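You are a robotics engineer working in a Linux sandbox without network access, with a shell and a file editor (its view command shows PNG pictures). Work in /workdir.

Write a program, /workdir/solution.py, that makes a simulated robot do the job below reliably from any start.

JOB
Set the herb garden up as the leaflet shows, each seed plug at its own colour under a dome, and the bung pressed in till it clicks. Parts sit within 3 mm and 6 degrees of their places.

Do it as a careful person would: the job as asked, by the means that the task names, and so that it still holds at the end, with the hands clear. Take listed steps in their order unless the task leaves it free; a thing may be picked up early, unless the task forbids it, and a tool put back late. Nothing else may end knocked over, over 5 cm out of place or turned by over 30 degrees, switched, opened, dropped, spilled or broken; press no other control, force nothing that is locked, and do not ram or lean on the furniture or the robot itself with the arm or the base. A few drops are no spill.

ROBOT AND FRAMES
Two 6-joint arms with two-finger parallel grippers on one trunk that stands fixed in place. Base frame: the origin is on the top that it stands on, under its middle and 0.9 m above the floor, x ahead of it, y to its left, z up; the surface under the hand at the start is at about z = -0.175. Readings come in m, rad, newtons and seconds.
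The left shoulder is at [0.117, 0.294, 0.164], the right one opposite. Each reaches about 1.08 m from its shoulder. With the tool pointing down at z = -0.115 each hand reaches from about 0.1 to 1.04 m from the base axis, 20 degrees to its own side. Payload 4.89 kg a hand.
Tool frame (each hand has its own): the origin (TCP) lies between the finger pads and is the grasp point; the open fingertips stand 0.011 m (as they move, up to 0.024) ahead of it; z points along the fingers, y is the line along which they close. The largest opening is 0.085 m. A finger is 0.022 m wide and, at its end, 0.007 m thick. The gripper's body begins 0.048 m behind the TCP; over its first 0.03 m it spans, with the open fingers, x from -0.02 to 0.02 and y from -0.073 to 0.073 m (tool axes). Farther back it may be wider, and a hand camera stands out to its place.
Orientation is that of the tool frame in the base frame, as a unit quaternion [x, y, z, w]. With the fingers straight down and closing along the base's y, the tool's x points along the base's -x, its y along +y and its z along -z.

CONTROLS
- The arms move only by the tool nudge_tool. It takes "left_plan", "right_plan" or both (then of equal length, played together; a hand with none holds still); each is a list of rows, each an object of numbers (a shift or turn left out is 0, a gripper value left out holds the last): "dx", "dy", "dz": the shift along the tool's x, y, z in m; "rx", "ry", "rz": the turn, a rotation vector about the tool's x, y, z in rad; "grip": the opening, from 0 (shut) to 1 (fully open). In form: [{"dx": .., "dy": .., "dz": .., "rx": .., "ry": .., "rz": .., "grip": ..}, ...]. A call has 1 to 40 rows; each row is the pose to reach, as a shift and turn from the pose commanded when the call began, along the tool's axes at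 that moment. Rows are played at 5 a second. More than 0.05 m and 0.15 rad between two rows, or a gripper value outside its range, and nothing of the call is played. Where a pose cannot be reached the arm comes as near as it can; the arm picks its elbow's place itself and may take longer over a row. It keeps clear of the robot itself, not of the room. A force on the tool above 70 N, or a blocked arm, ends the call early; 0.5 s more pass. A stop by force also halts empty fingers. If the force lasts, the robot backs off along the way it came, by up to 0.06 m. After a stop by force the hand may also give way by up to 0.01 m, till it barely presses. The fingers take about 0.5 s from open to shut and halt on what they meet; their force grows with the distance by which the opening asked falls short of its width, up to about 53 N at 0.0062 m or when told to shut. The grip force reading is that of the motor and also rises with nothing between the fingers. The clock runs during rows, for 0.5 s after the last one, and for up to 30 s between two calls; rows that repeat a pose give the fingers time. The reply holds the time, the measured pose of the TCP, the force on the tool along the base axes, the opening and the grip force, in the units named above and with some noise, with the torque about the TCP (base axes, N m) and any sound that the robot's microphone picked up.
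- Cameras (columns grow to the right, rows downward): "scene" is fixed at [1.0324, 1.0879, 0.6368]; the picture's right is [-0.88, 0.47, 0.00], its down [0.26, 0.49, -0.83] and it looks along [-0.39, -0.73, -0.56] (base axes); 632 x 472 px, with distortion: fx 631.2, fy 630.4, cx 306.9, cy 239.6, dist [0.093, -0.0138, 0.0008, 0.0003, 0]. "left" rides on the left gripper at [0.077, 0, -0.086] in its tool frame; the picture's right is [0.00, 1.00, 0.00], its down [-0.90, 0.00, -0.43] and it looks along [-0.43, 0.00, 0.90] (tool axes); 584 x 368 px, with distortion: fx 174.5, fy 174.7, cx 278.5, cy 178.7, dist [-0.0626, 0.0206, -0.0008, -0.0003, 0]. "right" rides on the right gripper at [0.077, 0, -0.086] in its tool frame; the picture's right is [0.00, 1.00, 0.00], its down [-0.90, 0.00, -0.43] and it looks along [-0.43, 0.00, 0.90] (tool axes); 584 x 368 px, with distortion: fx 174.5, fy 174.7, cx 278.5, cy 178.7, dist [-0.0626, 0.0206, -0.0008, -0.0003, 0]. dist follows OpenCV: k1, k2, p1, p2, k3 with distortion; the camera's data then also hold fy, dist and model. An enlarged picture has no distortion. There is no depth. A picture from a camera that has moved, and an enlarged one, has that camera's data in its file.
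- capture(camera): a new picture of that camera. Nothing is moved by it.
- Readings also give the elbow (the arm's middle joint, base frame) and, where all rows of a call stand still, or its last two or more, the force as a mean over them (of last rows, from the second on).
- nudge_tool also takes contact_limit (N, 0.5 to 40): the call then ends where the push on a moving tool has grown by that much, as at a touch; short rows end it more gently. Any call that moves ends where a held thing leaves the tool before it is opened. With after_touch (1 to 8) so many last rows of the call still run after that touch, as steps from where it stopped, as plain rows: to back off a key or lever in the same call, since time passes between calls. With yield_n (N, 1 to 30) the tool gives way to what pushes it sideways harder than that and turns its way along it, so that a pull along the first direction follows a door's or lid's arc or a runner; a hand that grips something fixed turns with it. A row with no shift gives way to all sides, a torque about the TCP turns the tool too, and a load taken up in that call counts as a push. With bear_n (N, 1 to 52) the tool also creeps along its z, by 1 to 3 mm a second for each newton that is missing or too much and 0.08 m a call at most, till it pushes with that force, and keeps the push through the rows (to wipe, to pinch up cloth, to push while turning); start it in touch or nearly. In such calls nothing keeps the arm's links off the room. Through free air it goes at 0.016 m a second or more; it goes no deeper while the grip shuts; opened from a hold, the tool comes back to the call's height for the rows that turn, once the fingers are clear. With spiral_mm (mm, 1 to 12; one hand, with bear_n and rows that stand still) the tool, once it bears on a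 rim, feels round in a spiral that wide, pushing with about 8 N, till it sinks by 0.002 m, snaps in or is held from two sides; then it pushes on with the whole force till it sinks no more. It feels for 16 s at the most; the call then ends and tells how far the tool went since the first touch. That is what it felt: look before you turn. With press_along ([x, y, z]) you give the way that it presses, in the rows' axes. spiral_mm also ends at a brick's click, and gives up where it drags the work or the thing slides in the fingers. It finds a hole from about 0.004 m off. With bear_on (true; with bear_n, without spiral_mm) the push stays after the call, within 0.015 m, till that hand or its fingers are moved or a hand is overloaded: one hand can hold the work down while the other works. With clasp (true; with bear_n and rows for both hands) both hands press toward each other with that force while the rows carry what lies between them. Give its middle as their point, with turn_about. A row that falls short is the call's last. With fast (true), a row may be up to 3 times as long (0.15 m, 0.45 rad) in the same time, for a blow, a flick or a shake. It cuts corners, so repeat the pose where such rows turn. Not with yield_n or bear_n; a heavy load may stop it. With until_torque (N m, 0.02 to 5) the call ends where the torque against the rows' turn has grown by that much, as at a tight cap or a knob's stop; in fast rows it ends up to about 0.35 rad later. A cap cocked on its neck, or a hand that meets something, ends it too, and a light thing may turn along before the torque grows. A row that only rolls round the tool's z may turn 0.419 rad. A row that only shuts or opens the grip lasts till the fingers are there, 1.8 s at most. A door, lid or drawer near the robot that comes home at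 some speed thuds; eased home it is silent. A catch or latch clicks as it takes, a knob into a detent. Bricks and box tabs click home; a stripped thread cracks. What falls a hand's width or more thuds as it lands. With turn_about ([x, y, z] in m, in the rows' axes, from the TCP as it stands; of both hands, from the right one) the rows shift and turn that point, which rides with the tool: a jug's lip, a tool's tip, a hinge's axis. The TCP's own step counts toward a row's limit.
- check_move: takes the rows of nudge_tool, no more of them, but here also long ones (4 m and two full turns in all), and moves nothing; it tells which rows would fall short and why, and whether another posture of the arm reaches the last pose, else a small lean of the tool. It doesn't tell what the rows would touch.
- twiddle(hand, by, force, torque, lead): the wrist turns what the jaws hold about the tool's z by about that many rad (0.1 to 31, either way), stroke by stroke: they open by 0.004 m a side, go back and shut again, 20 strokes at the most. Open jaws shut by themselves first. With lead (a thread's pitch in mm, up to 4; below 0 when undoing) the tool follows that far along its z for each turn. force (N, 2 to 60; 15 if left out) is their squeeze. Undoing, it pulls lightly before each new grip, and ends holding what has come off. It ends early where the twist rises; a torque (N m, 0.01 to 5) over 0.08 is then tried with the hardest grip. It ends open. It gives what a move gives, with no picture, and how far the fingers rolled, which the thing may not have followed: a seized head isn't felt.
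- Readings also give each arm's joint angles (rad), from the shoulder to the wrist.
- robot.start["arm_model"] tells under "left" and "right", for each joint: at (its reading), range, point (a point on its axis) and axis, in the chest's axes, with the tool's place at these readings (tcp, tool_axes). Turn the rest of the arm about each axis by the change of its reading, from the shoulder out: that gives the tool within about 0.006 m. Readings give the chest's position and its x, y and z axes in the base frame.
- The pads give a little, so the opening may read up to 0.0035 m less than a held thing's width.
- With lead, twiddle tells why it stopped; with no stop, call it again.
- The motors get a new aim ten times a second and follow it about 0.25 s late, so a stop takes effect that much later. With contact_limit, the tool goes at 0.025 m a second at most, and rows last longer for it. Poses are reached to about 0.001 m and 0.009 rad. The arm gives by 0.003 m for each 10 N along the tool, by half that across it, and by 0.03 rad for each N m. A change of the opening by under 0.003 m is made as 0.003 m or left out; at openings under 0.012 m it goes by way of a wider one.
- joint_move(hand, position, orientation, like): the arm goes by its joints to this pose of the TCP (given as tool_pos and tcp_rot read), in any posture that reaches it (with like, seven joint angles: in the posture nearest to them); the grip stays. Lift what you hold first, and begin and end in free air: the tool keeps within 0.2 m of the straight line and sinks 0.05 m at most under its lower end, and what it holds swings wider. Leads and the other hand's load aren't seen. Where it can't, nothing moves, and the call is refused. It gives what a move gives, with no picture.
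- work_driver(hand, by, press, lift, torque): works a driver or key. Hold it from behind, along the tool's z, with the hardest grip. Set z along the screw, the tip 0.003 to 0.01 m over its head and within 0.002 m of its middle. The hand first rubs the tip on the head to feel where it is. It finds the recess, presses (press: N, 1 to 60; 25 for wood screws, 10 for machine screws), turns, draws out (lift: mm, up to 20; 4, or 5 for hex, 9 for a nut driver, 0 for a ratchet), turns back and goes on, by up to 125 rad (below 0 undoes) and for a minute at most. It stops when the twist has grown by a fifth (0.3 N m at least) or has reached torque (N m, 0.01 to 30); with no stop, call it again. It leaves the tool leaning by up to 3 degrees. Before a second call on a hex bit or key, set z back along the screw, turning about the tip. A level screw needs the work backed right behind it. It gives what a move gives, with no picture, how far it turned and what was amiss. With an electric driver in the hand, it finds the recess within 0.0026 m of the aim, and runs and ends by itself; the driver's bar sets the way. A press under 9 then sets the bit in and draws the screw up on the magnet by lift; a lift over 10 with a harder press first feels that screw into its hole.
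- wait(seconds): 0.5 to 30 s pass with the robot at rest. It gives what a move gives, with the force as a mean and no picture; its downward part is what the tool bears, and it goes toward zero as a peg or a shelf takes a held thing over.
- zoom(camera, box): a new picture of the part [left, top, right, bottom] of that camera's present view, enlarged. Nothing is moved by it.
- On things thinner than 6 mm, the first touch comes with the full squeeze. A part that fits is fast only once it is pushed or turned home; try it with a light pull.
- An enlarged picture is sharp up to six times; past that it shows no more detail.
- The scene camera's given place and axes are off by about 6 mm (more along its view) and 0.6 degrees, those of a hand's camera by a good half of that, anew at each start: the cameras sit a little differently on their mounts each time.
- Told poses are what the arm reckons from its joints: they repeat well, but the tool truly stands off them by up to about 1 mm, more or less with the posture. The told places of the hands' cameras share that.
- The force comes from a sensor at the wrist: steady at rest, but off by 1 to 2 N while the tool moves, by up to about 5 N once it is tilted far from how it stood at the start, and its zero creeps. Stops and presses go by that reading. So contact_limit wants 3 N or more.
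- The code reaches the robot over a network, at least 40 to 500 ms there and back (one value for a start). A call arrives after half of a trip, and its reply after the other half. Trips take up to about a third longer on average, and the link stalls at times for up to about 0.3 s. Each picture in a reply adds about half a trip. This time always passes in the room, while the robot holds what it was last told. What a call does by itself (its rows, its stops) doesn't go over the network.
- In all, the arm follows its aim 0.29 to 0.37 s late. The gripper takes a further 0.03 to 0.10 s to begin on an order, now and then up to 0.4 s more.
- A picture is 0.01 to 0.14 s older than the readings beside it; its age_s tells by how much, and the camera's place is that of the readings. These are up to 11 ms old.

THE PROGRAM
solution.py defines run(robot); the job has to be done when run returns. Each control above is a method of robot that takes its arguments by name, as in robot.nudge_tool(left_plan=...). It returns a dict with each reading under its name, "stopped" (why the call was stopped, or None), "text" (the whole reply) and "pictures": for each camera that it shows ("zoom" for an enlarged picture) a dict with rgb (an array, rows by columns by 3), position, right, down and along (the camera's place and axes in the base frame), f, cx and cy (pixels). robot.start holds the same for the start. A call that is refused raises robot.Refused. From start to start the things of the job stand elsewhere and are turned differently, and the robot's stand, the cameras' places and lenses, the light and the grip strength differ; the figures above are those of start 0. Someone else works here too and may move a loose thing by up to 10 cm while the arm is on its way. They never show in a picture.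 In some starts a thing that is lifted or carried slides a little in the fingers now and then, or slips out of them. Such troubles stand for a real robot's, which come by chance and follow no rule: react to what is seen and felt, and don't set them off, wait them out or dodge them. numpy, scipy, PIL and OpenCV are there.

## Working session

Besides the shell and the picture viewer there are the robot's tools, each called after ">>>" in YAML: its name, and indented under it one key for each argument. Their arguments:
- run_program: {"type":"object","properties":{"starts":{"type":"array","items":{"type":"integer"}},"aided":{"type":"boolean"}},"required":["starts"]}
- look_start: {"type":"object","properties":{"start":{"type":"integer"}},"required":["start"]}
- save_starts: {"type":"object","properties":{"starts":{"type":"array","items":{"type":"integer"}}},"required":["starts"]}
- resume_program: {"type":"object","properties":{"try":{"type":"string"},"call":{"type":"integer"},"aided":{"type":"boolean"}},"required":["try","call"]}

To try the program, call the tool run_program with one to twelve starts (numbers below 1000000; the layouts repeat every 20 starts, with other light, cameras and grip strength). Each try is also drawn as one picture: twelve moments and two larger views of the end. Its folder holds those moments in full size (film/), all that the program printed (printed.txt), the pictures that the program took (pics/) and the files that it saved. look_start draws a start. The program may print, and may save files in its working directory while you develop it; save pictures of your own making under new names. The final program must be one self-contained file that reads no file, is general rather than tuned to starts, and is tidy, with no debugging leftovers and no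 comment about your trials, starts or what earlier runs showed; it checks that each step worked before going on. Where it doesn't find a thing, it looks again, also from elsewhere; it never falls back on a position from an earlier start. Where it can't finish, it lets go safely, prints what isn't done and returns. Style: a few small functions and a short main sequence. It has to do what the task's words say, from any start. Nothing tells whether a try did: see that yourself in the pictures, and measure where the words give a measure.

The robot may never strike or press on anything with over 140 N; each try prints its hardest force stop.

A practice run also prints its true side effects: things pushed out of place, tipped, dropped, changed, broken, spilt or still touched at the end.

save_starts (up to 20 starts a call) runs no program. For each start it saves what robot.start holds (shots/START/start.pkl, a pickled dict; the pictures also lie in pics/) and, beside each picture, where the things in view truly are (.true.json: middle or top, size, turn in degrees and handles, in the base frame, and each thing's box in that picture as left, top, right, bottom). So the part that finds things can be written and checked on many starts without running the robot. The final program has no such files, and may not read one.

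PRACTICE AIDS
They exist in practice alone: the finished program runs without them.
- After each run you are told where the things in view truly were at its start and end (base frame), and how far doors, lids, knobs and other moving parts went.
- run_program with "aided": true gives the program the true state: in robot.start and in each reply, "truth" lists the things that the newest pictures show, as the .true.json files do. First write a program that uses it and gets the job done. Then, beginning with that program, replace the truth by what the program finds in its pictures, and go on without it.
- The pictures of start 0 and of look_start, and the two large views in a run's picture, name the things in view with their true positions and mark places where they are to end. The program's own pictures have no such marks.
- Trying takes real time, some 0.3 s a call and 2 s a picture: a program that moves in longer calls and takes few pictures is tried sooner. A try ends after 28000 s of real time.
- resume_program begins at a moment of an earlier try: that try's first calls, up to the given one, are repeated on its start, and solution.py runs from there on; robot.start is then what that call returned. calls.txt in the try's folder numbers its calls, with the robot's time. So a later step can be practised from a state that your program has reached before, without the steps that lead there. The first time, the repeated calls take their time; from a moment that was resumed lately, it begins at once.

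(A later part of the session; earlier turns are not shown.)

```bash
cd /workdir && cat src/b_sight.py
```

```text
# ---------------------------------------------------------------- sight

# likely errors: shift along x, y, z, turn about x, y, z, size, and squeeze along y
STANDING = np.array([20 * MM, 20 * MM, 3 * MM, 0, 0, .2, 0, 0])
LOOSE = np.array([20 * MM, 20 * MM, 3 * MM, 0, 0, .2, .02, 0])
FALLEN = np.array([20 * MM, 20 * MM, 20 * MM, .3, .3, .3, 0, 0])
SEATED = np.array([4 * MM, 4 * MM, 0, 0, 0, .02, 0, 0])
PLACED = np.array([2 * MM, 2 * MM, 2 * MM, .03, .03, .03, .01, 0])
IN_HAND = np.array([1.5 * MM, .5 * MM, 3 * MM, .01, .06, .01, .03, .1])
MOUNTING = np.array([4 * MM, 4 * MM, 8 * MM, .008, .008, .008])


def finger_reach(opening):
    """How far the fingertips stand ahead of the TCP."""
    return np.interp(opening / MM, (0, 13, 26, 43, 60, 85), (24.1, 24.6, 23.9, 22.4, 19.3, 11.1)) * MM


def grain(image, floor):
    """Per pixel, the doubled direction of the edge's normal as a complex number; its size is near 1 on a clear edge."""
    x, y = cv2.Sobel(image, -1, 1, 0, scale=1 / 8), cv2.Sobel(image, -1, 0, 1, scale=1 / 8)
    xx, yy, xy = (cv2.GaussianBlur(cv2.transform(a * b, np.ones((1, 3))), (0, 0), .9) for a, b in ((x, x), (y, y), (x, y)))
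    return (xx - yy + 2j * xy) / (xx + yy + floor)


class View:
    """A picture of a hand camera. The correction to its told frame is shared by all its pictures."""

    def __init__(self, picture, tool, opening, correction):
        self.told = np.eye(4)
        self.told[:3] = np.transpose([picture[key] for key in ('right', 'down', 'along', 'position')])
        self.correction = correction
        self.focus = np.array([picture['f'], picture.get('fy', picture['f'])])
        self.centre = np.array([picture['cx'], picture['cy']])
        self.bend = picture.get('dist', np.zeros(5))
        rgb = np.asarray(picture['rgb'], np.float32) / 255
        self.size = np.array(rgb.shape[1::-1])
        self.image = cv2.GaussianBlur(np.sqrt(rgb) * 255, (0, 0), .8)
        self.hsv = cv2.cvtColor(cv2.GaussianBlur(rgb, (0, 0), .8), cv2.COLOR_RGB2HSV)
        self.clear = self.past_fingers(inverse(tool) @ self.told, opening)
        hue, saturation, value = self.hsv.transpose(2, 0, 1)
        self.masks = np.dstack([(abs((hue - h + 180) % 360 - 180) <= spread) & (s0 <= saturation) & (saturation <= s1)
                                & (v0 <= value) & (value <= v1 + .01) for h, spread, s0, s1, v0, v1 in COLOURS.values()])
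        self.near = cv2.dilate(self.masks.astype(np.uint8), np.ones((5, 5), np.uint8))
        self.grain = grain(self.image, 4)

    def past_fingers(self, mount, opening):
        """The pixels whose line of sight passes the gripper."""
        u, v = np.meshgrid(*map(np.arange, self.size))
        rays = np.dstack([(np.dstack([u, v]) - self.centre) / self.focus, np.ones(u.shape)]) @ mount[:3, :3].T
        length = (mount[0, 3] - 15 * MM) / np.maximum(-rays[..., 0], 1e-6)
        y, z = 1.4 * length * rays[..., 1], mount[2, 3] + length * rays[..., 2]
        return (z > finger_reach(opening) + 3 * MM) | ((abs(y) < opening / 2) & (z > -52 * MM))

    def plain(self):
        """The same picture with colours left out of account, which glare and shade would spoil."""
        view = copy(self)
        view.near = np.ones_like(self.near)
        return view

    def without(self, things):
        """The same picture with the edges of these things struck out."""
        struck = np.zeros(self.clear.shape, np.uint8)
        for thing in things:
            points, tangents, _ = self.facing(thing, [other for other in things if other is not thing])
            ends = self.project(points[:, None] + tangents[:, None] * np.array([[-1], [1]]) * thing.shape.pitch)
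            cv2.polylines(struck, np.int32(np.clip(ends, -1e4, 1e4).round()), False, 1, 4)
        view = copy(self)
        view.near = self.near * (1 - struck)[..., None]
        return view

    @property
    def pose(self):
        return self.told @ frame(self.correction[:3], self.correction[3:])

    def project(self, points):
        local = carry(inverse(self.pose), points)
        flat = local[..., :2] / np.maximum(local[..., 2:], MM)
        if self.bend[0]:
            k1, k2, p1, p2, _ = self.bend
            square = (flat ** 2).sum(-1, keepdims=True)
            flat = flat * (1 + k1 * square + k2 * square ** 2 + 2 * (flat @ (p2, p1))[..., None]) + square * (p2, p1)
        return flat * self.focus + self.centre

    def read(self, pixels, *layer):
        """The index of these pixels and whether each shows the room."""
        inside = np.clip(pixels, 2, self.size - 3)
        u, v = np.moveaxis(np.rint(inside).astype(int), -1, 0)
        return (v, u), self.clear[v, u] & (inside == pixels).all(-1)

    def sample(self, layers, points):
        index, seen = self.read(self.project(points))
        return layers[index], seen

    def pixel(self, point):
        """The size of a pixel at this point."""
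        return max(carry(inverse(self.pose), point)[2], .05) / self.focus[0]

    def facing(self, thing, others=()):
        """Points, tangents and colours of the edges that face the camera."""
        eye = self.pose[:3, 3]
        rows = thing.shape.edges(carry(inverse(thing.pose), eye))
        points = carry(thing.pose, rows[:, :3])
        sight = unit(eye - points)
        free = ~np.any([other.hides(points, sight, .03 * (other is not thing)) for other in (thing, *others)], axis=0)
        return points[free], rows[free, 3:6] @ thing.pose[:3, :3].T, rows[free, 6].astype(int)

    def normals(self, points, tangents):
        along = self.project(points + 1e-4 * tangents) - self.project(points)
        return np.exp(1j * np.arctan2(along[:, 0], -along[:, 1]))

    def edges(self, thing, others=()):
        """The same, with the normals in the picture in place of the tangents."""
        points, tangents, colours = self.facing(thing, others)
        return points, self.normals(points, tangents), colours

    def telling(self, thing, others=()):
        """Points, tangents, colours and weights of edges; the outline counts most, and all directions count alike."""
        points, tangents, colours = self.facing(thing, others)
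        sight = unit(points - self.pose[:3, 3])
        across = np.cross(sight, tangents)
        aside = unit(across)
        depths = np.linspace(-1, 1, 21)[:, None, None] * thing.shape.span * sight
        outer = np.any([thing.distance(points + side * aside + depths).min(0) > 0 for side in (-MM, MM)], axis=0)
        weights = np.where(outer, 1, .4) * (across ** 2).sum(1)
        weights /= (abs(aside @ aside.T) > .85) @ weights + 8
        return points, tangents, colours, weights

    def evidence(self, pixels, normals, colours):
        """How clearly each pixel shows an edge of that direction and colour, and whether it is in view."""
        index, seen = self.read(pixels)
        return (self.grain[index] / normals ** 2).real * self.near[(*index, colours)] * seen, seen

    def match(self, thing, width, others):
        """Shifts the thing's edges as a whole onto the picture's, then pairs each point with an edge near it."""
        points, normals, colours = self.edges(thing, others)
        pixels = self.project(points)
        width = np.clip(width / self.pixel(thing.pose[:3, 3]), 1.5, 60)
        if width > 3 and len(points):
            spokes = pixels - pixels.mean(0)
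            spokes /= np.linalg.norm(spokes, axis=1).max() + 1
            moves = np.array(list(product(*[np.linspace(-1, 1, 2 * min(int(width / 1.5), n) + 1) for n in (12, 12, 3)])))
            trials = pixels + width * (moves[:, None, :2] + .6 * moves[:, None, 2:] * spokes)
            scores = self.evidence(trials[:, ::2], normals[::2], colours[::2])[0].sum(1)
            pixels, width = trials[np.argmax(scores * (1 - .1 * (moves ** 2).sum(1)))], max(3, width / 3)
        seen = self.read(pixels)[1]
        points, pixels, normals = points[seen], pixels[seen], normals[seen]
        steps = np.arange(-np.ceil(width) - 1, np.ceil(width) + 1.1, .5)
        probes = (pixels @ (1, 1j))[:, None] + normals[:, None] * (steps[:, None] + (-1.5j, 0, 1.5j)).ravel()
        if not len(points):
            return points, pixels, pixels, np.zeros(0)
        profile = cv2.remap(self.image, np.float32(probes.real), np.float32(probes.imag), cv2.INTER_LINEAR,
                            borderMode=cv2.BORDER_REPLICATE).reshape(len(points), -1, 3, 3).mean(2)
        slope, steps = np.linalg.norm(profile[:, 2:] - profile[:, :-2], axis=2), steps[1:-1]
        best = np.clip(np.argmax(slope * np.exp(-.7 * (steps / width) ** 2), axis=1), 1, len(steps) - 2)
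        before, peak, after = (slope[np.arange(len(points)), best + k] for k in (-1, 0, 1))
        offset = steps[best] + .5 * np.clip(.5 * (before - after) / np.minimum(before - 2 * peak + after, -1e-6), -1, 1)
        normals = np.c_[normals.real, normals.imag]
        weights = peak ** 2 / (peak ** 2 + 25) * (peak >= np.maximum(before, after))
        return carry(inverse(thing.pose), points), pixels + offset[:, None] * normals, normals, weights


def judge(thing, views, others=(), doubt=.15):
    """How well the pictures show the thing, from 0 to 1. The doubt counts against one that is mostly out of view."""
    total = np.zeros(2)
    for view in views:
        points, normals, colours = view.edges(thing, others)
        count = max(len(points), .3 * len(thing.shape.rims))
        total += np.sum(view.evidence(view.project(points), normals, colours), axis=1) / count
    return total[0] / (total[1] + doubt * len(views))


def all_round(thing, views, others):
    """Like judge, but less easily taken in by clutter."""
    total = np.zeros(2)
    for view in views:
        points, tangents, colours, weights = view.telling(thing, others)
        evidence, seen = view.evidence(view.project(points), view.normals(points, tangents), colours)
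        total += np.array([evidence, seen * (.3 + .7 * view.sample(view.near[..., -1], points)[0])]) @ weights
    return total[0] / (total[1] + .3 * len(views))


def crowned(shape, views, places):
    """For a round part that stands at these places, the share of the pictures that show the colour of its top."""
    if shape.turns:
        return 1
    shown, seen = np.swapaxes([view.sample(view.near[..., shape.colours[-1]], places[..., None, :] + shape.crown)
                               for view in views], 0, 1)
    return np.minimum(2 * (shown * seen).mean(-1), 1).sum(0) / np.maximum(seen.any(-1).sum(0), 1)


def tip_shown(thing, view, others):
    """For a part with a coloured tip, how far the picture has that colour at the tip and nowhere else."""
    shape, scale = thing.shape, view.pixel(thing.middle)
    tip = thing.points()[shape.rims[:, 6] == shape.colours[-1]]
    pixels = np.argwhere(view.masks[..., shape.colours[-1]] & view.clear)[:, ::-1]
    pixels = pixels[np.linalg.norm(pixels - view.project(thing.middle), axis=1) * scale < 1.4 * shape.span]
    if len(pixels) * scale ** 2 < (3 * MM) ** 2:
        return np.sum(view.facing(thing, others)[2] == shape.colours[-1]) < .3 * len(tip)
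    reach = np.linalg.norm(tip - tip.mean(0), axis=1).max() + 2 * MM
    return np.mean(np.linalg.norm(pixels - view.project(tip.mean(0)), axis=1) * scale < reach)


def fit(thing, views, widths, freedom, others=(), pivot=None, camera=None):
    """Moves the thing onto its edges, which are sought within ever smaller widths (mm).

    Freedom holds its likely errors about the pivot. A camera's correction, if given, is fitted along with it.
    """
    first = thing.pose
    pivot = frame(first[:3, 3]) if pivot is None else pivot
    scale = np.r_[freedom, [] if camera is None else MOUNTING]
    scale[5] *= thing.shape.turns > 0 or abs(first[2, 2]) < .9
    state = np.r_[np.zeros(8), [] if camera is None else camera / MOUNTING]

    def apply(change):
        size = np.diag(1 + change[6] * np.array([1, 1, 1, 0]) - (0, change[7], 0, 0))
        thing.pose = pivot @ frame(change[:3], change[3:6]) @ size @ inverse(pivot) @ first
        if camera is not None:
            camera[:] = change[8:]

    def misfit(state):
        apply(state * scale)
        return np.concatenate([((view.project(carry(thing.pose, points)) - pixels) * normals).sum(1)
                               for view, (points, pixels, normals, _) in zip(views, pairs)])

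    for width in widths:
        pairs = [view.match(thing, width * MM, others) for view in views]
        strength = np.concatenate([pair[3] for pair in pairs])
        slack = np.concatenate([np.full(len(pair[3]), max(.6, .15 * width * MM / view.pixel(first[:3, 3])))
                                for view, pair in zip(views, pairs)])
        slopes = np.transpose([misfit(state + step) - misfit(state) for step in 1e-3 * np.eye(len(state))]) / 1e-3
        for _ in range(5):
            error = misfit(state)
            weighted = slopes.T * strength / (slack ** 2 + error ** 2) / 4
            state = state - np.linalg.solve(weighted @ slopes + np.eye(len(state)), weighted @ error + state)
        apply(state * scale)
    thing.score = judge(thing, views, others)
    state[6:8] = 0
    apply(state * scale)
    return thing


def ground(centre, reach, step, height):
    """A square grid of points at one height."""
    x, y = np.meshgrid(*[np.arange(c - reach, c + reach + step / 2, step) for c in centre[:2]])
    return np.dstack([x, y, np.full(x.shape, height)])


def around(centre, reach):
    """The corners of a level square."""
    return ground(centre, reach, 2 * reach, centre[2]).reshape(-1, 3)


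def table_height(views, guess):
    """The height at which the pictures agree best."""
    def agreement(height):
        grid = ground(np.mean([view.pose[:3, 3] for view in views], axis=0), .55, 5 * MM, height)
        total = count = 0
        for view in views:
            colour, seen = view.sample(cv2.GaussianBlur(view.image, (0, 0), 1), grid)
            detail = colour - cv2.GaussianBlur(colour, (0, 0), 2)
            total = total + detail / (np.linalg.norm(detail, axis=2, keepdims=True) + 2) * seen[..., None]
            count = count + (np.linalg.norm(detail, axis=2) / (np.linalg.norm(detail, axis=2) + 2) * seen) ** 2
        return ((total ** 2).sum() - count.sum()) / count.sum()
    return max(guess + np.arange(-.2, .2, 5 * MM), key=agreement)


def edge_map(views, grid, colour):
    """The grain of the level plane through the grid, beside one colour, as a mean over the pictures."""
    total, count = 0, .3 * np.sqrt(len(views))
    for view in views:
        pixels = np.float32(view.project(grid))
        seen = view.read(pixels)[1]
        if seen.any():
            stretch = np.median(np.linalg.norm(np.gradient(pixels, axis=0), axis=2)[seen])
            image = cv2.GaussianBlur(view.image, (0, 0), stretch / 2)
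            near = cv2.blur(np.float32(view.near[..., colour]), (int(2 * stretch) | 1,) * 2)
            total = total + grain(cv2.remap(image, pixels, None, cv2.INTER_LINEAR, borderMode=cv2.BORDER_REPLICATE), 12) \
                * (cv2.remap(near, pixels, None, cv2.INTER_NEAREST) > .1) * seen
            count = count + seen
    return np.complex64(total / count * np.ones(grid.shape[:2]))


def correlate(field, offsets, tangents, weights=1):
    """For each cell of an edge map, the support for edges at these offsets from it."""
    cells, along = np.rint(offsets[:, :2]).astype(int), tangents[:, :2] @ (1, 1j)
    half = abs(cells).max(initial=0)
    kernel = np.zeros((2 * half + 1,) * 2, np.complex64)
    np.add.at(kernel, (cells[:, 1] + half, cells[:, 0] + half), -weights * np.exp(2j * np.angle(along)))
    return sum(cv2.filter2D(part(field).copy(), -1, part(kernel).copy(), borderType=cv2.BORDER_CONSTANT)
               for part in (np.real, np.imag))


def find(kind, views, level, count, centre=(.45, 0), reach=.8):
    """Candidates for things of one kind that stand on the level, the likeliest first."""
    shape = SHAPES[kind]
    step = np.clip(shape.radius / 24, 2 * MM, 9 * MM)
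    model = Thing(kind, shape.stance)
    points, tangents = model.points(), shape.rims[:, 3:6] @ shape.stance[:3, :3].T
    heights = np.round(points[:, 2] / (2 * step)) * 2 * step
    usable = (abs(tangents[:, 2]) < .1) & (model.distance(points + 2 * MM * UP) > .5 * MM)
    yaws = np.arange(0, 2 * PI / shape.turns, 1.3 * step / shape.radius) if shape.turns else [0]
    grid = ground(centre, reach, step, level)
    scores = np.zeros((len(yaws), *grid.shape[:2]), np.float32)
    for height, colour in set(zip(heights[usable], shape.rims[usable, 6])):
        group = usable & (heights == height) & (shape.rims[:, 6] == colour)
        field = edge_map(views, grid + (0, 0, points[group, 2].mean()), int(colour))
        for score, yaw in zip(scores, yaws):
            score += correlate(field, carry(spin(yaw), points[group]) / step, carry(spin(yaw), tangents[group]))
    scores *= crowned(shape, views, grid) / usable.sum()
    peaks = np.argwhere((scores == maximum_filter(scores, (len(yaws) // 8 + 1, 7, 7), mode='wrap')) & (scores > .1))
    found = [Thing(kind, frame(grid[row, column], (0, 0, yaws[turn])) @ shape.stance)
             for turn, row, column in peaks[np.argsort(-scores[tuple(peaks.T)])[:count]]]
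    for thing in found:
        fit(thing, views, max(shape.radius / MM, 20) / np.array([6, 12, 24, 48, 80]), STANDING)
        thing.score *= crowned(shape, views, thing.pose[:3, 3])
    return sorted(found, key=lambda thing: -thing.score)


def tumbles(kind, step):
    """The ways in which a part may lie after a fall."""
    shape = SHAPES[kind]
    angle = 3 * max(step, 1.7 * MM) / shape.span
    tilts = {'post': (PI / 2, 1.3, 1, 0), 'deck': (0,), 'lamp': (0, PI)}
    for tilt in tilts.get(kind, np.linspace(0, PI, int(PI / angle) + 1)):
        count = int(2 * PI / angle * (1 if shape.turns else np.sin(tilt))) + 1
        for yaw in np.arange(count) * 2 * PI / count:
            yield spin(yaw) @ frame(turn=(0, tilt, 0)) @ frame(-shape.middle)


def find_fallen(kind, view, centre, reach, count):
    """Rough candidates for a part that lies in any way on the level of the centre."""
    shape, eye = SHAPES[kind], view.pose[:3, 3]
    step = 3 * MM if shape.turns else np.clip(reach / 70, 1.2 * MM, 2.2 * MM)
    middle = centre + min(shape.radius, .015) * UP
    grid = ground(middle, reach + shape.span, step, middle[2])
    fields = {colour: edge_map([view], grid, colour) for colour in set(shape.colours)}

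    def flat(points):
        return eye + (points - eye) * (middle[2] - eye[2]) / (points[..., 2:] - eye[2])

    def laid(turn, point):
        """The part turned so, resting on the level, with its middle on the line of sight to the point."""
        height = centre[2] - Thing(kind, turn).points()[:, 2].min()
        return Thing(kind, frame(eye + (point - eye) * (height - eye[2]) / (point[2] - eye[2])) @ turn)

    turns, scores = list(tumbles(kind, step)), []
    for turn in turns:
        points, tangents, colours, weights = view.telling(laid(turn, middle))
        offsets, tangents = (flat(points) - middle) / step, flat(points + 1e-4 * tangents) - flat(points)
        scores.append(sum(correlate(field, *(rows[colours == colour] for rows in (offsets, tangents, weights)))
                          for colour, field in fields.items()) / (weights.sum() + .4))
    scores = np.array(scores) * (np.linalg.norm(grid - middle, axis=2) < reach * 1.2)
    axes, found = np.array(turns)[:, :3, 0 if shape.turns == 1 else 2], []
    while len(found) < count and scores.max() > .1:
        turn, row, column = np.unravel_index(scores.argmax(), scores.shape)
        found.append(laid(turns[turn], grid[row, column]))
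        alike = axes @ axes[turn] > (.8 if reach < .1 else -2)
        scores[alike, max(row - 5, 0):row + 6, max(column - 5, 0):column + 6] = 0
    return found
```

```bash
cd /workdir && cat src/c_arm.py
```

```text
# ---------------------------------------------------------------- arms

DOWN = np.diag([-1., 1, -1, 1])
WIDEST = .0852
GIVE = np.array([.15, .15, .3]) * MM     # of a hand that points down, for each newton


def pointing(place, yaw, lean=0):
    """A tool frame that points down, leant about the line along which the fingers close."""
    return frame(place, (0, 0, yaw)) @ frame(turn=(0, lean, 0)) @ DOWN


def heading(pose):
    return np.arctan2(-pose[0, 1], pose[1, 1])


def lean_of(pose):
    return np.arctan2(pose[2, 0], -pose[2, 2])


def between(start, end, step, angle=.13):
    """Poses along the straight way from start (left out) to end."""
    change = inverse(start) @ end
    turn = turn_of(change)
    count = int(max(np.linalg.norm(change[:3, 3]) / step, np.linalg.norm(turn) / angle)) + 1
    return [start @ frame(change[:3, 3] * k / count, turn * k / count) for k in range(1, count + 1)]


def row(change):
    return dict(zip(('dx', 'dy', 'dz', 'rx', 'ry', 'rz'), np.r_[change[:3, 3], turn_of(change)].tolist()))


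def gripper_balls(opening):
    """Balls (x, y, z, radius) that cover the gripper and its camera, in the tool frame."""
    half, tip = opening / MM / 2, finger_reach(opening) / MM
    finger = [(half, tip), (half + 7, tip), (half + 13, tip - 7), (half + 13, tip - 18), (half + 13, tip - 29),
              (half + 13, tip - 40), (half + 22, tip - 43), (half + 31, tip - 47)]
    balls = [(x, side * y, z, 0) for x in (-11, 0, 11) for side in (-1, 1) for y, z in finger]
    balls += [(0, side * y, z, 20) for side in (-1, 1) for y, z in ((half + 14, tip - 62), (50, -70), (50, -92))]
    balls += [(0, 0, -70, 22), (0, 0, -115, 42), (-40, 0, -110, 28), (55, 0, -108, 30), (82, 0, -104, 32)]
    return np.array(balls) * MM


class Arm:
    """One arm. Both share the dictionary of newest readings."""

    def __init__(self, robot, name, readings):
        self.robot, self.name, self.readings = robot, name, readings
        self.side = 1 if name == 'left' else -1
        self.base = np.add(robot.start['chest position'], robot.start['arm_model'][name]['point'][0])
        self.correction = np.zeros(6)
        self.lens = View(robot.start['pictures'][name], self.pose, self.opening, np.zeros(6))
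        self.mount = inverse(self.pose) @ self.lens.told
        self.rests = []                 # poses out of the other arm's way, each with its balls
        self.held = self.hold = None    # the thing in the fingers and its frame in the tool's
        self.grasp = self.origin = None
        self.clicked = False

    @property
    def pose(self):
        result = frame(self.readings[self.name + '_tool_pos'])
        result[:3, :3] = Rotation.from_quat(self.readings[self.name + '_tcp_rot']).as_matrix()
        return result

    @property
    def opening(self):
        return self.readings[self.name + '_opening']

    @property
    def force(self):
        return np.array(self.readings[self.name + '_wrist_force'])

    def balls(self, tool, opening):
        """Balls that cover the arm with the tool at this pose, and the wrist's roll; None out of reach."""
        wrist = tool[:3, 3] - .242 * tool[:3, 2]
        span = wrist - self.base
        if np.hypot(*span[:2]) < .25:
            return None
        swing = np.arctan2(span[1], span[0]) + self.side * np.arcsin(.1333 / np.hypot(*span[:2]))
        out = np.array([np.cos(swing), np.sin(swing), 0])
        inward = self.side * np.cross(out, UP)
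        link = self.side * np.cross(inward, tool[:3, 2])
        link /= np.linalg.norm(link)
        knuckle = wrist - .1 * link
        reach = complex((knuckle - self.base) @ out, knuckle[2] - self.base[2])
        roll = np.arctan2(link @ tool[:3, 1], -link @ tool[:3, 0])
        if not .2 < abs(reach) < .8 or abs(roll) > 2.9:
            return None
        rise = np.angle(reach) + np.arccos((abs(reach) ** 2 + .425 ** 2 - .392 ** 2) / (2 * .425 * abs(reach)))
        elbow = self.base + .425 * (np.cos(rise) * out + np.sin(rise) * UP)
        limbs = [(wrist, tool[:3, 3] - .15 * tool[:3, 2], .05), (knuckle + .015 * inward, wrist, .058),
                 (knuckle - .15 * inward, knuckle, .058), (elbow, knuckle - .127 * inward, .058),
                 (self.base + .138 * inward, elbow + .138 * inward, .072), (self.base, self.base + .16 * inward, .08)]
        hand = gripper_balls(opening)
        return np.vstack([np.c_[carry(tool, hand[:, :3]), hand[:, 3]]]
                         + [np.c_[np.linspace(a, b, 6), np.full(6, r)] for a, b, r in limbs]), roll

    def sweep(self, start, end):
        """Poses along an arc round the arm's base, with the wrist rolling within its range."""
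        def polar(pose):
            place = complex(*(pose[:2, 3] - self.base[:2]))
            swing = np.angle(place) + self.side * np.arcsin(min(.1333 / abs(place), 1))
            return np.r_[np.angle(place), abs(place), pose[2, 3], swing + wrap(heading(pose) - swing),
                         turn_of(spin(-heading(pose)) @ pose @ DOWN)]
        a, b = polar(start), polar(end)
        change = abs(b - a)
        count = int(max((change[0] * max(a[1], b[1]) + change[1] + change[2]) / .04, change[3:].sum() / .135)) + 1
        return [frame((self.base[0] + r * np.cos(az), self.base[1] + r * np.sin(az), z), (0, 0, yaw))
                @ frame(turn=tilt) @ DOWN for az, r, z, yaw, *tilt in np.linspace(a, b, count + 1)[1:]]

    def nudge(self, rows, **options):
        before = self.pose
        reply = self.robot.nudge_tool(**{self.name + '_plan': rows}, **options)
        self.readings.update(reply)
        self.clicked |= any(sound in reply.get('heard', '') for sound in ('snap', 'click'))
        if self.held and not self.grasp.is_made(self.opening):
            kind, self.held = self.held.kind, None
            raise Slipped(Thing(kind, self.pose @ self.hold), Thing(kind, before @ self.hold))
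        return reply

    def follow(self, poses, opening=None, **options):
        """Plays the poses and tells whether it got through them."""
        size = 38 if options else 20
        for first in range(0, len(poses), size):
            part = between(self.pose, poses[first], .045, .145) + poses[first + 1:first + size]
            rows = [row(inverse(self.pose) @ pose) for pose in part]
            if opening is not None:
                rows[0]['grip'] = float(np.clip(opening / WIDEST, 0, 1))
            if self.nudge(rows, **options)['stopped'] or gap(self.pose, part[-1]) > 15 * MM:
                return False
        return True

    def move(self, goal, opening=None):
        return self.follow(between(self.pose, goal, .03) + [goal] * 2, opening)

    def settle(self, goal):
        """Moves to the goal and takes out what is left of the error."""
        for _ in range(3):
            if not self.move(goal) or (gap(self.pose, goal) < .3 * MM
                                       and np.linalg.norm(turn_of(inverse(goal) @ self.pose)) < .004):
                break

    def feel(self, goal, force, step=2 * MM):
        """Goes slowly to the goal and tells whether it met something on the way."""
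        return not self.follow(between(self.pose, goal, step), contact_limit=force)

    def grip(self, opening):
        self.nudge([{'grip': float(np.clip(opening / WIDEST, 0, 1))}] * 2)

    def wiggle(self):
        """Feels round for the mouth of the hole on whose rim the held part stands."""
        self.nudge([{}] * 2, bear_n=10, spiral_mm=3, press_along=(-self.pose[2, :3]).tolist())

    def press(self):
        """Presses down ever harder until there is a click, and keeps the tool from wandering under the load."""
        spot, zero = self.pose[:3, 3], self.force

        def push(newtons):
            shift = GIVE * (self.force - zero - newtons * UP) + (spot - self.pose[:3, 3]) * (1, 1, 0)
            self.nudge([row(frame(shift @ self.pose[:3, :3]))] * 2)

        for newtons in range(7, 57, 7):
            if not self.clicked:
                push(newtons)
        push(0)
        push(0)

    def look(self, points=None):
        """A picture of the hand's camera, enlarged round the points if any are given."""
        if points is None:
            picture = self.robot.capture(camera=self.name)['pictures'][self.name]
        else:
            self.lens.told = self.pose @ self.mount
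            size, pixels = self.lens.size, np.clip(self.lens.project(points), 0, self.lens.size)
            half = size * np.clip(((np.ptp(pixels, axis=0) + 12) / size).max(), 1 / 6, 1) / 2
            middle = np.clip((pixels.min(0) + pixels.max(0)) / 2, half, size - half)
            box = np.rint(np.r_[middle - half, middle + half]).astype(int).tolist()
            picture = self.robot.zoom(camera=self.name, box=box)['pictures']['zoom']
        return View(picture, self.pose, self.opening, self.correction)

    def viewpoint(self, target, distance, yaw, lean=0):
        """The tool pose from which the camera sees the target clear of the fingers."""
        tool = pointing((0, 0, 0), yaw, lean)
        return frame(target - carry(tool @ self.mount, distance * np.array([0, -.34, .94]))) @ tool
```

```bash
cd /workdir && cat src/d_job.py
```

```text
# ---------------------------------------------------------------- the table

SMALL = ('pump', 'cup', 'dome', 'bung', *SEEDS)
BODY = Shape(cone('any', 60, 60, 0, 900), *[cone('any', 80, 80, 0, 230, 60, y) for y in (-420, 420)],
             block('any', 360, 3000, -900, -5))
HAND = len(gripper_balls(0))


class Bench:
    """The robot and what it knows of the table."""

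    def __init__(self, robot):
        readings = dict(robot.start)
        self.arms = [Arm(robot, name, readings) for name in ('left', 'right')]
        self.loose, self.built, self.scenery = [], [], []
        self.missing = []   # loose things that are no longer where they were
        self.spots = []     # level places where a part may be put down
        self.level = None

    def other(self, arm):
        return self.arms[arm.side > 0]

    def cost(self, arm, tool, opening, margin=7 * MM, ignore=None):
        """Near 0 for an easy pose with the margin clear all round, over 1 where something would be touched."""
        posture = arm.balls(tool, opening)
        if posture is None:
            return 9
        balls, roll = posture
        room = [(thing.distance(balls[:, :3]) - balls[:, 3]).min()
                for thing in self.loose + self.built + self.scenery if thing is not ignore]
        room += [(BODY.distance(balls[:HAND + 18, :3]) - balls[:HAND + 18, 3]).min(),
                 max((apart(balls, parked) - .03 for _, parked in self.other(arm).rests), default=1),
                 (balls[:, 2] - balls[:, 3]).min() - self.level + margin / 2]
        return min(max(1 - min(room) / margin, 0), 8) + .02 * abs(roll) + .2 * max(abs(roll) - 2.5, 0)

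    def travel(self, arm, goal, opening=None):
        """Up, across above everything on the way, and down to the goal. Tells whether the hand got there."""
        start = arm.pose
        load = gripper_balls(arm.opening)[:48:4, :3]
        if arm.held:
            load = np.vstack([load, carry(arm.hold, arm.held.shape.rims[::2, :3])])

        def route(height):
            ends = [raised(pose, max(height - pose[2, 3], 0)) for pose in (start, goal)]
            return ends[:1] + arm.sweep(*ends)

        def is_clear(poses, limit):
            points = np.vstack([carry(pose, load) for pose in poses])
            return (points[:, 2].min() > self.level + .072
                    and all(thing.distance(points).min() > .022 for thing in self.loose + self.built)
                    and all(self.cost(arm, pose, arm.opening) < limit for pose in poses[1:]))

        heights = np.arange(min(start[2, 3], goal[2, 3]), self.level + .42, .02)
        limits = (max(min(self.cost(arm, goal, arm.opening), .9) + .1, .5), .7)
        poses = next((route(height) for limit, height in product(limits, heights) if is_clear(route(height), limit)), None)
        if poses is None:
            return False
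        self.make_way(arm, poses + [goal])
        if gap(arm.pose, start) > .02:
            return self.travel(arm, goal, opening)
        poses = between(start, poses[0], .03) + poses + poses[-1:] + between(poses[-1], goal, .03) + [goal] * 2
        return arm.follow(poses, opening) and gap(arm.pose, goal) < 6 * MM

    def make_way(self, arm, poses, mutual=True):
        """Sends the other arm to a rest from which it does not hinder these poses."""
        other = self.other(arm)
        needed = np.vstack([posture[0] for posture in (arm.balls(pose, .085) for pose in poses) if posture] or [[9] * 4])
        rest, _ = max(other.rests, key=lambda rest: min(apart(needed, rest[1]), .08) - .01 * gap(rest[0], other.pose))
        if gap(other.pose, rest) > .02:
            top = raised(other.pose, max(rest[2, 3] - other.pose[2, 3], 0))
            route = between(other.pose, top, .035) + [top] + other.sweep(top, rest) + [rest]
            if mutual and any(gap(arm.pose, pose) < .02 for pose, _ in arm.rests):
                self.make_way(other, route, False)
            other.follow(route)

    def survey(self):
        """Finds the table, the leaflet and the tank, trues both cameras and notes the loose parts."""
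        guess, views = self.arms[0].pose[2, 3] - .32, []
        for arm in self.arms:
            top = raised(arm.pose, .1)
            for yaw in (0, -1.4, 1.4):
                arm.move(top @ spin(yaw))
                views.append(arm.look())
        self.level = table_height(views, guess) - 4 * MM
        self.scenery = [thing for thing in find('leaflet', views, self.level, 20)
                        if thing.score > .25 and thing.pose[0, 3] > .12][:1]
        tank = next(iter(find('tank', views, self.level, 3)), None)
        if tank is None:
            raise Stuck('the tank was not found')
        self.built = [tank]
        for arm in self.arms:
            rests = [frame(arm.base * (1, 1, 0), (0, 0, arm.side * swing)) @ pointing((.44, 0, self.level + .4), 0)
                     for swing in (-.2, 0, .3, .6, .9)]
            rests = [pose for pose in rests if self.cost(arm, pose, .085, .025) < .5] or rests[:1]
            arm.rests = [(pose, arm.balls(pose, .085)[0]) for pose in rests]
        for arm in self.arms:
            self.true_camera(arm, tank)
        self.level = tank.pose[2, 3]
        self.spots = [carry(tank.pose @ spin(k * PI / 4), (.2, 0, 0)) for k in range(8)]
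        for thing in self.scenery:
            fit(thing, views, (12, 8, 4), STANDING + (0, 0, 0, .02, 0, 0, 0, 0))
        views = [view.without([tank]) for view in views]
        for kind in GRASPS:
            self.note(find(kind, views, self.level + 3 * MM, 8 if kind in ('cup', 'dome', 'post') else 4), .22)
        crowd = np.median([thing.middle for thing in self.loose if thing.kind in SMALL] or [tank.middle], axis=0)
        if view := self.visit(crowd, .36, .16):
            self.scan(view, SMALL, crowd, .22)
        return tank

    def true_camera(self, arm, tank):
        """Fits the camera's mounting to pictures of the tank from several sides."""
        views, middle = [], carry(tank.pose, (0, .01, .05))
        for yaw, lean in ((-1.9, .35), (-.6, -.35), (.6, .35), (1.9, -.35)):
            poses = [arm.viewpoint(middle, .3, yaw * turn, lean * tilt) for turn in (1, .6) for tilt in (1, -1, 0)]
            pose = next((pose for pose in poses if self.cost(arm, pose, .085, .02) < .5), None)
            if pose is not None and self.travel(arm, pose):
                views.append(arm.look(tank.points()))
        if len(views) < 2 or fit(tank, views, (20, 12, 8, 5, 3, 2, 1.5, 1), STANDING, camera=arm.correction).score < .3:
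            raise Stuck('the tank could not be measured')

    def note(self, found, least):
        """Enters good finds among the loose things, in the stead of what was noted at their places."""
        def weight(thing):
            return thing.score * (1.5 if thing.shape.turns == 1 or thing.tilt > .3 else 1)

        for thing in sorted(found, key=weight):
            if thing.score > least and not self.is_on_garden(thing) and not any(map(thing.overlaps, self.scenery)):
                rivals = [other for other in self.loose if thing.overlaps(other) or other.overlaps(thing)]
                if all((other.kind == thing.kind and other.tilt < .3) or weight(other) < weight(thing) for other in rivals):
                    self.loose = [other for other in self.loose if other not in rivals] + [thing]

    def scan(self, view, kinds, centre, reach):
        for kind in kinds:
            self.note(find(kind, [view], self.level + 3 * MM, 5, centre, reach), .33)

    def visit(self, target, distance, reach, lean=0):
        """A picture of the target's surroundings, taken by an empty hand; None if neither gets there."""
        def effort(way):
            arm, pose = way
            return (self.cost(arm, pose, arm.opening, .02) + gap(arm.pose, pose) / 5 + abs(pose[1, 3] - arm.base[1]) / 4
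                    + abs(wrap(heading(pose) - heading(arm.pose))) / 30)

        ways = [(arm, arm.viewpoint(target, distance, yaw, lean))
                for arm in self.arms if not arm.held for yaw in np.arange(-3, 3.1, .5)]
        for arm, pose in sorted(ways, key=effort)[:3]:
            if self.cost(arm, pose, arm.opening, .02) < .6 and self.travel(arm, pose):
                return arm.look(around(target, reach))
        return None

    def stereo(self, target, distance, reach):
        """Pictures of the target from two sides, as far as they can be had."""
        return [view for lean in (.35, -.35) if (view := self.visit(target, distance, reach, lean))]

    def is_possible(self, thing):
        """Whether the thing rests on something and runs into nothing."""
        points = thing.points()
        foot = points[:, 2].min() - self.level
        gaps = {other: other.distance(points) for other in self.built + self.loose + self.scenery}
        hollow = ('deck', 'cup') if thing.kind in SEEDS else ('deck',)
        return (foot > -5 * MM and (foot < 17 * MM or min(map(min, gaps.values())) < 4 * MM)
                and all(np.mean(gaps[other] < -2 * MM) < .1 for other in gaps if other.kind not in hollow))

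    def recheck(self, views, centre):
        """Follows the loose things round the centre; those that are gone are noted as missing."""
        for thing in [thing for thing in self.loose if np.linalg.norm(thing.middle - centre) < .16]:
            others = [other for other in self.built + self.loose if other is not thing]
            if any(view.sample(view.clear, thing.points())[1].all() for view in views):
                if fit(thing, [view.plain() for view in views], (8, 4, 2, 1), LOOSE, others).score < .3:
                    self.doubt(thing)

    def guesses(self, last, views, reach):
        """The poses in which a thing may lie near its last one, the likeliest first."""
        known, guide = self.built + self.loose, self.guide
        views = [view.without(known) for view in views]
        floors = [self.level + 3 * MM]
        if guide.distance(np.r_[last.middle[:2], guide.middle[2]]) < reach + .04:
            floors.append(guide.pose[2, 3] + (6 if guide.kind == 'deck' else 12) * MM)
        found = [thing for view, floor in product(views, floors)
                 for thing in find_fallen(last.kind, view, np.r_[last.middle[:2], floor], reach, 6 if reach > .1 else 14)]
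        for thing in found + [last] * bool(views):
            fit(thing, views, (8, 5, 3, 1.5, 1, .6), FALLEN, self.built)
            steady = min(abs(thing.tilt - tilt) for tilt in (0, 1.37, 1.53, PI)) < .1
            thing.score = all_round(thing, views, known) * (1 if steady else .87)
            if thing.kind in ('pump', *SEEDS) and reach < .1:
                thing.score *= .5 + .5 * np.mean([tip_shown(thing, view, known) for view in views])
        return sorted(filter(self.is_possible, found + [last] * bool(views)), key=lambda thing: -thing.score)

    def seek(self, last):
        """Looks for a thing that may now lie in any way near its last pose: first widely, then closely."""
        centre, span, spots = np.r_[last.middle[:2], self.level + .03], last.shape.span, []
        views = self.stereo(centre, .29, .15)
        self.recheck(views, centre)
        for rough in self.guesses(copy(last), views, .16):
            if rough.score > .15 and len(spots) < 3 and all(np.linalg.norm(rough.middle - spot) > .035 for spot in spots):
                spots.append(rough.middle)
                views = self.stereo(rough.middle, .18 + span, 1.3 * span + .015)
                for thing in self.guesses(rough, views, span / 2 + .01)[:1]:
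                    if thing.score > .4:
                        self.loose.append(thing)
                        return True
        return False

    def doubt(self, thing):
        """Strikes the thing off, to be looked for afresh."""
        self.loose.remove(thing)
        self.missing.append(thing)

    def candidates(self, kind):
        """The loose things of a kind. While none is known, the hands look over the table bit by bit."""
        for thing in [thing for thing in self.missing if thing.kind == kind]:
            self.missing.remove(thing)
            self.seek(thing)
        middle = self.built[0].pose[:3, 3]
        stations = sorted((np.array([x, y, self.level]) for x in (.1, .27, .44, .61, .78) for y in np.arange(-.5, .6, .25)),
                          key=lambda station: np.linalg.norm(station - middle))
        for closely, station in product((False, True), stations):
            if any(thing.kind == kind for thing in self.loose):
                break
            if closely:
                self.seek(Thing(kind, frame(station)))
            elif view := self.visit(station, .38, .12):
                self.scan(view, GRASPS, station, .22)
        return [thing for thing in self.loose if thing.kind == kind]

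    def is_on_garden(self, thing):
        return (abs(carry(inverse(self.built[0].pose), thing.middle)[:2]) < (.14, .08)).all()

    def take(self, thing):
        """Strikes the thing off, and remembers the level place that it leaves free."""
        self.loose.remove(thing)
        foot = thing.points()[:, 2].min()
        if foot < self.level + 8 * MM and thing.kind != 'post' and not self.is_on_garden(thing):
            offsets = [(-.06, 0, 0), (0, 0, 0), (.06, 0, 0)] if thing.kind == 'deck' else [thing.shape.middle]
            self.spots += [np.r_[spot[:2], foot] for spot in carry(thing.pose, offsets)]

    def free_spots(self, thing):
        """Level places near the thing with much room round them."""
        def room(spot):
            return min(other.distance(spot + .02 * UP) for other in self.loose + self.built + self.scenery if other is not thing)

        spots = sorted(self.spots, key=lambda spot: min(room(spot), .11) - .1 * np.linalg.norm(spot - thing.middle))
        return [spot for spot in spots[-4:] if room(spot) > .03]

    @property
    def guide(self):
        """The part by which the garden is followed."""
        return next((thing for thing in self.built if thing.kind == 'deck'), self.built[0])

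    def track(self, view, cover=()):
        """Follows the garden by its deck, should it have been nudged. Tells whether it is still about there."""
        guide = self.guide
        seen, others = Thing(guide.kind, guide.pose), [thing for thing in (*self.built, *cover) if thing is not guide]
        if guide.kind == 'deck':
            fit(seen, [view], (4, 2, 1, .6), SEATED, others=others)
        if judge(seen, [view], others, .03) < (.33 if guide.kind == 'deck' else .12):
            return False
        self.shift(seen.pose @ inverse(guide.pose))
        return True

    def shift(self, change):
        for thing in self.built:
            thing.pose = change @ thing.pose

    def regard(self):
        """A picture of the whole garden, which is searched for and measured anew."""
        tank, guide = self.built[0], self.guide
        for distance, reach in ((.3, .14), (.38, .22), (.44, .3)):
            view = self.visit(guide.pose[:3, 3], distance, reach)
            for seen in find(guide.kind, [view], guide.pose[2, 3], 4, guide.pose[:3, 3], .3) if view else ():
                seen.pose[2, 3] = guide.pose[2, 3]
                others = [Thing(thing.kind, seen.pose @ inverse(guide.pose) @ thing.pose)
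                          for thing in self.built if thing is not guide]
                if fit(seen, [view], (4, 2, 1, .6), SEATED, others=others).score > .4:
                    self.shift(seen.pose @ inverse(guide.pose))
                    fit(tank, [view], (1.5, 1, .6), SEATED, others=self.built[1:])
                    return view
        raise Stuck('the garden was lost from sight')


def apart(balls, others):
    return (np.linalg.norm(balls[:, None, :3] - others[:, :3], axis=2) - balls[:, 3:] - others[:, 3]).min()
```

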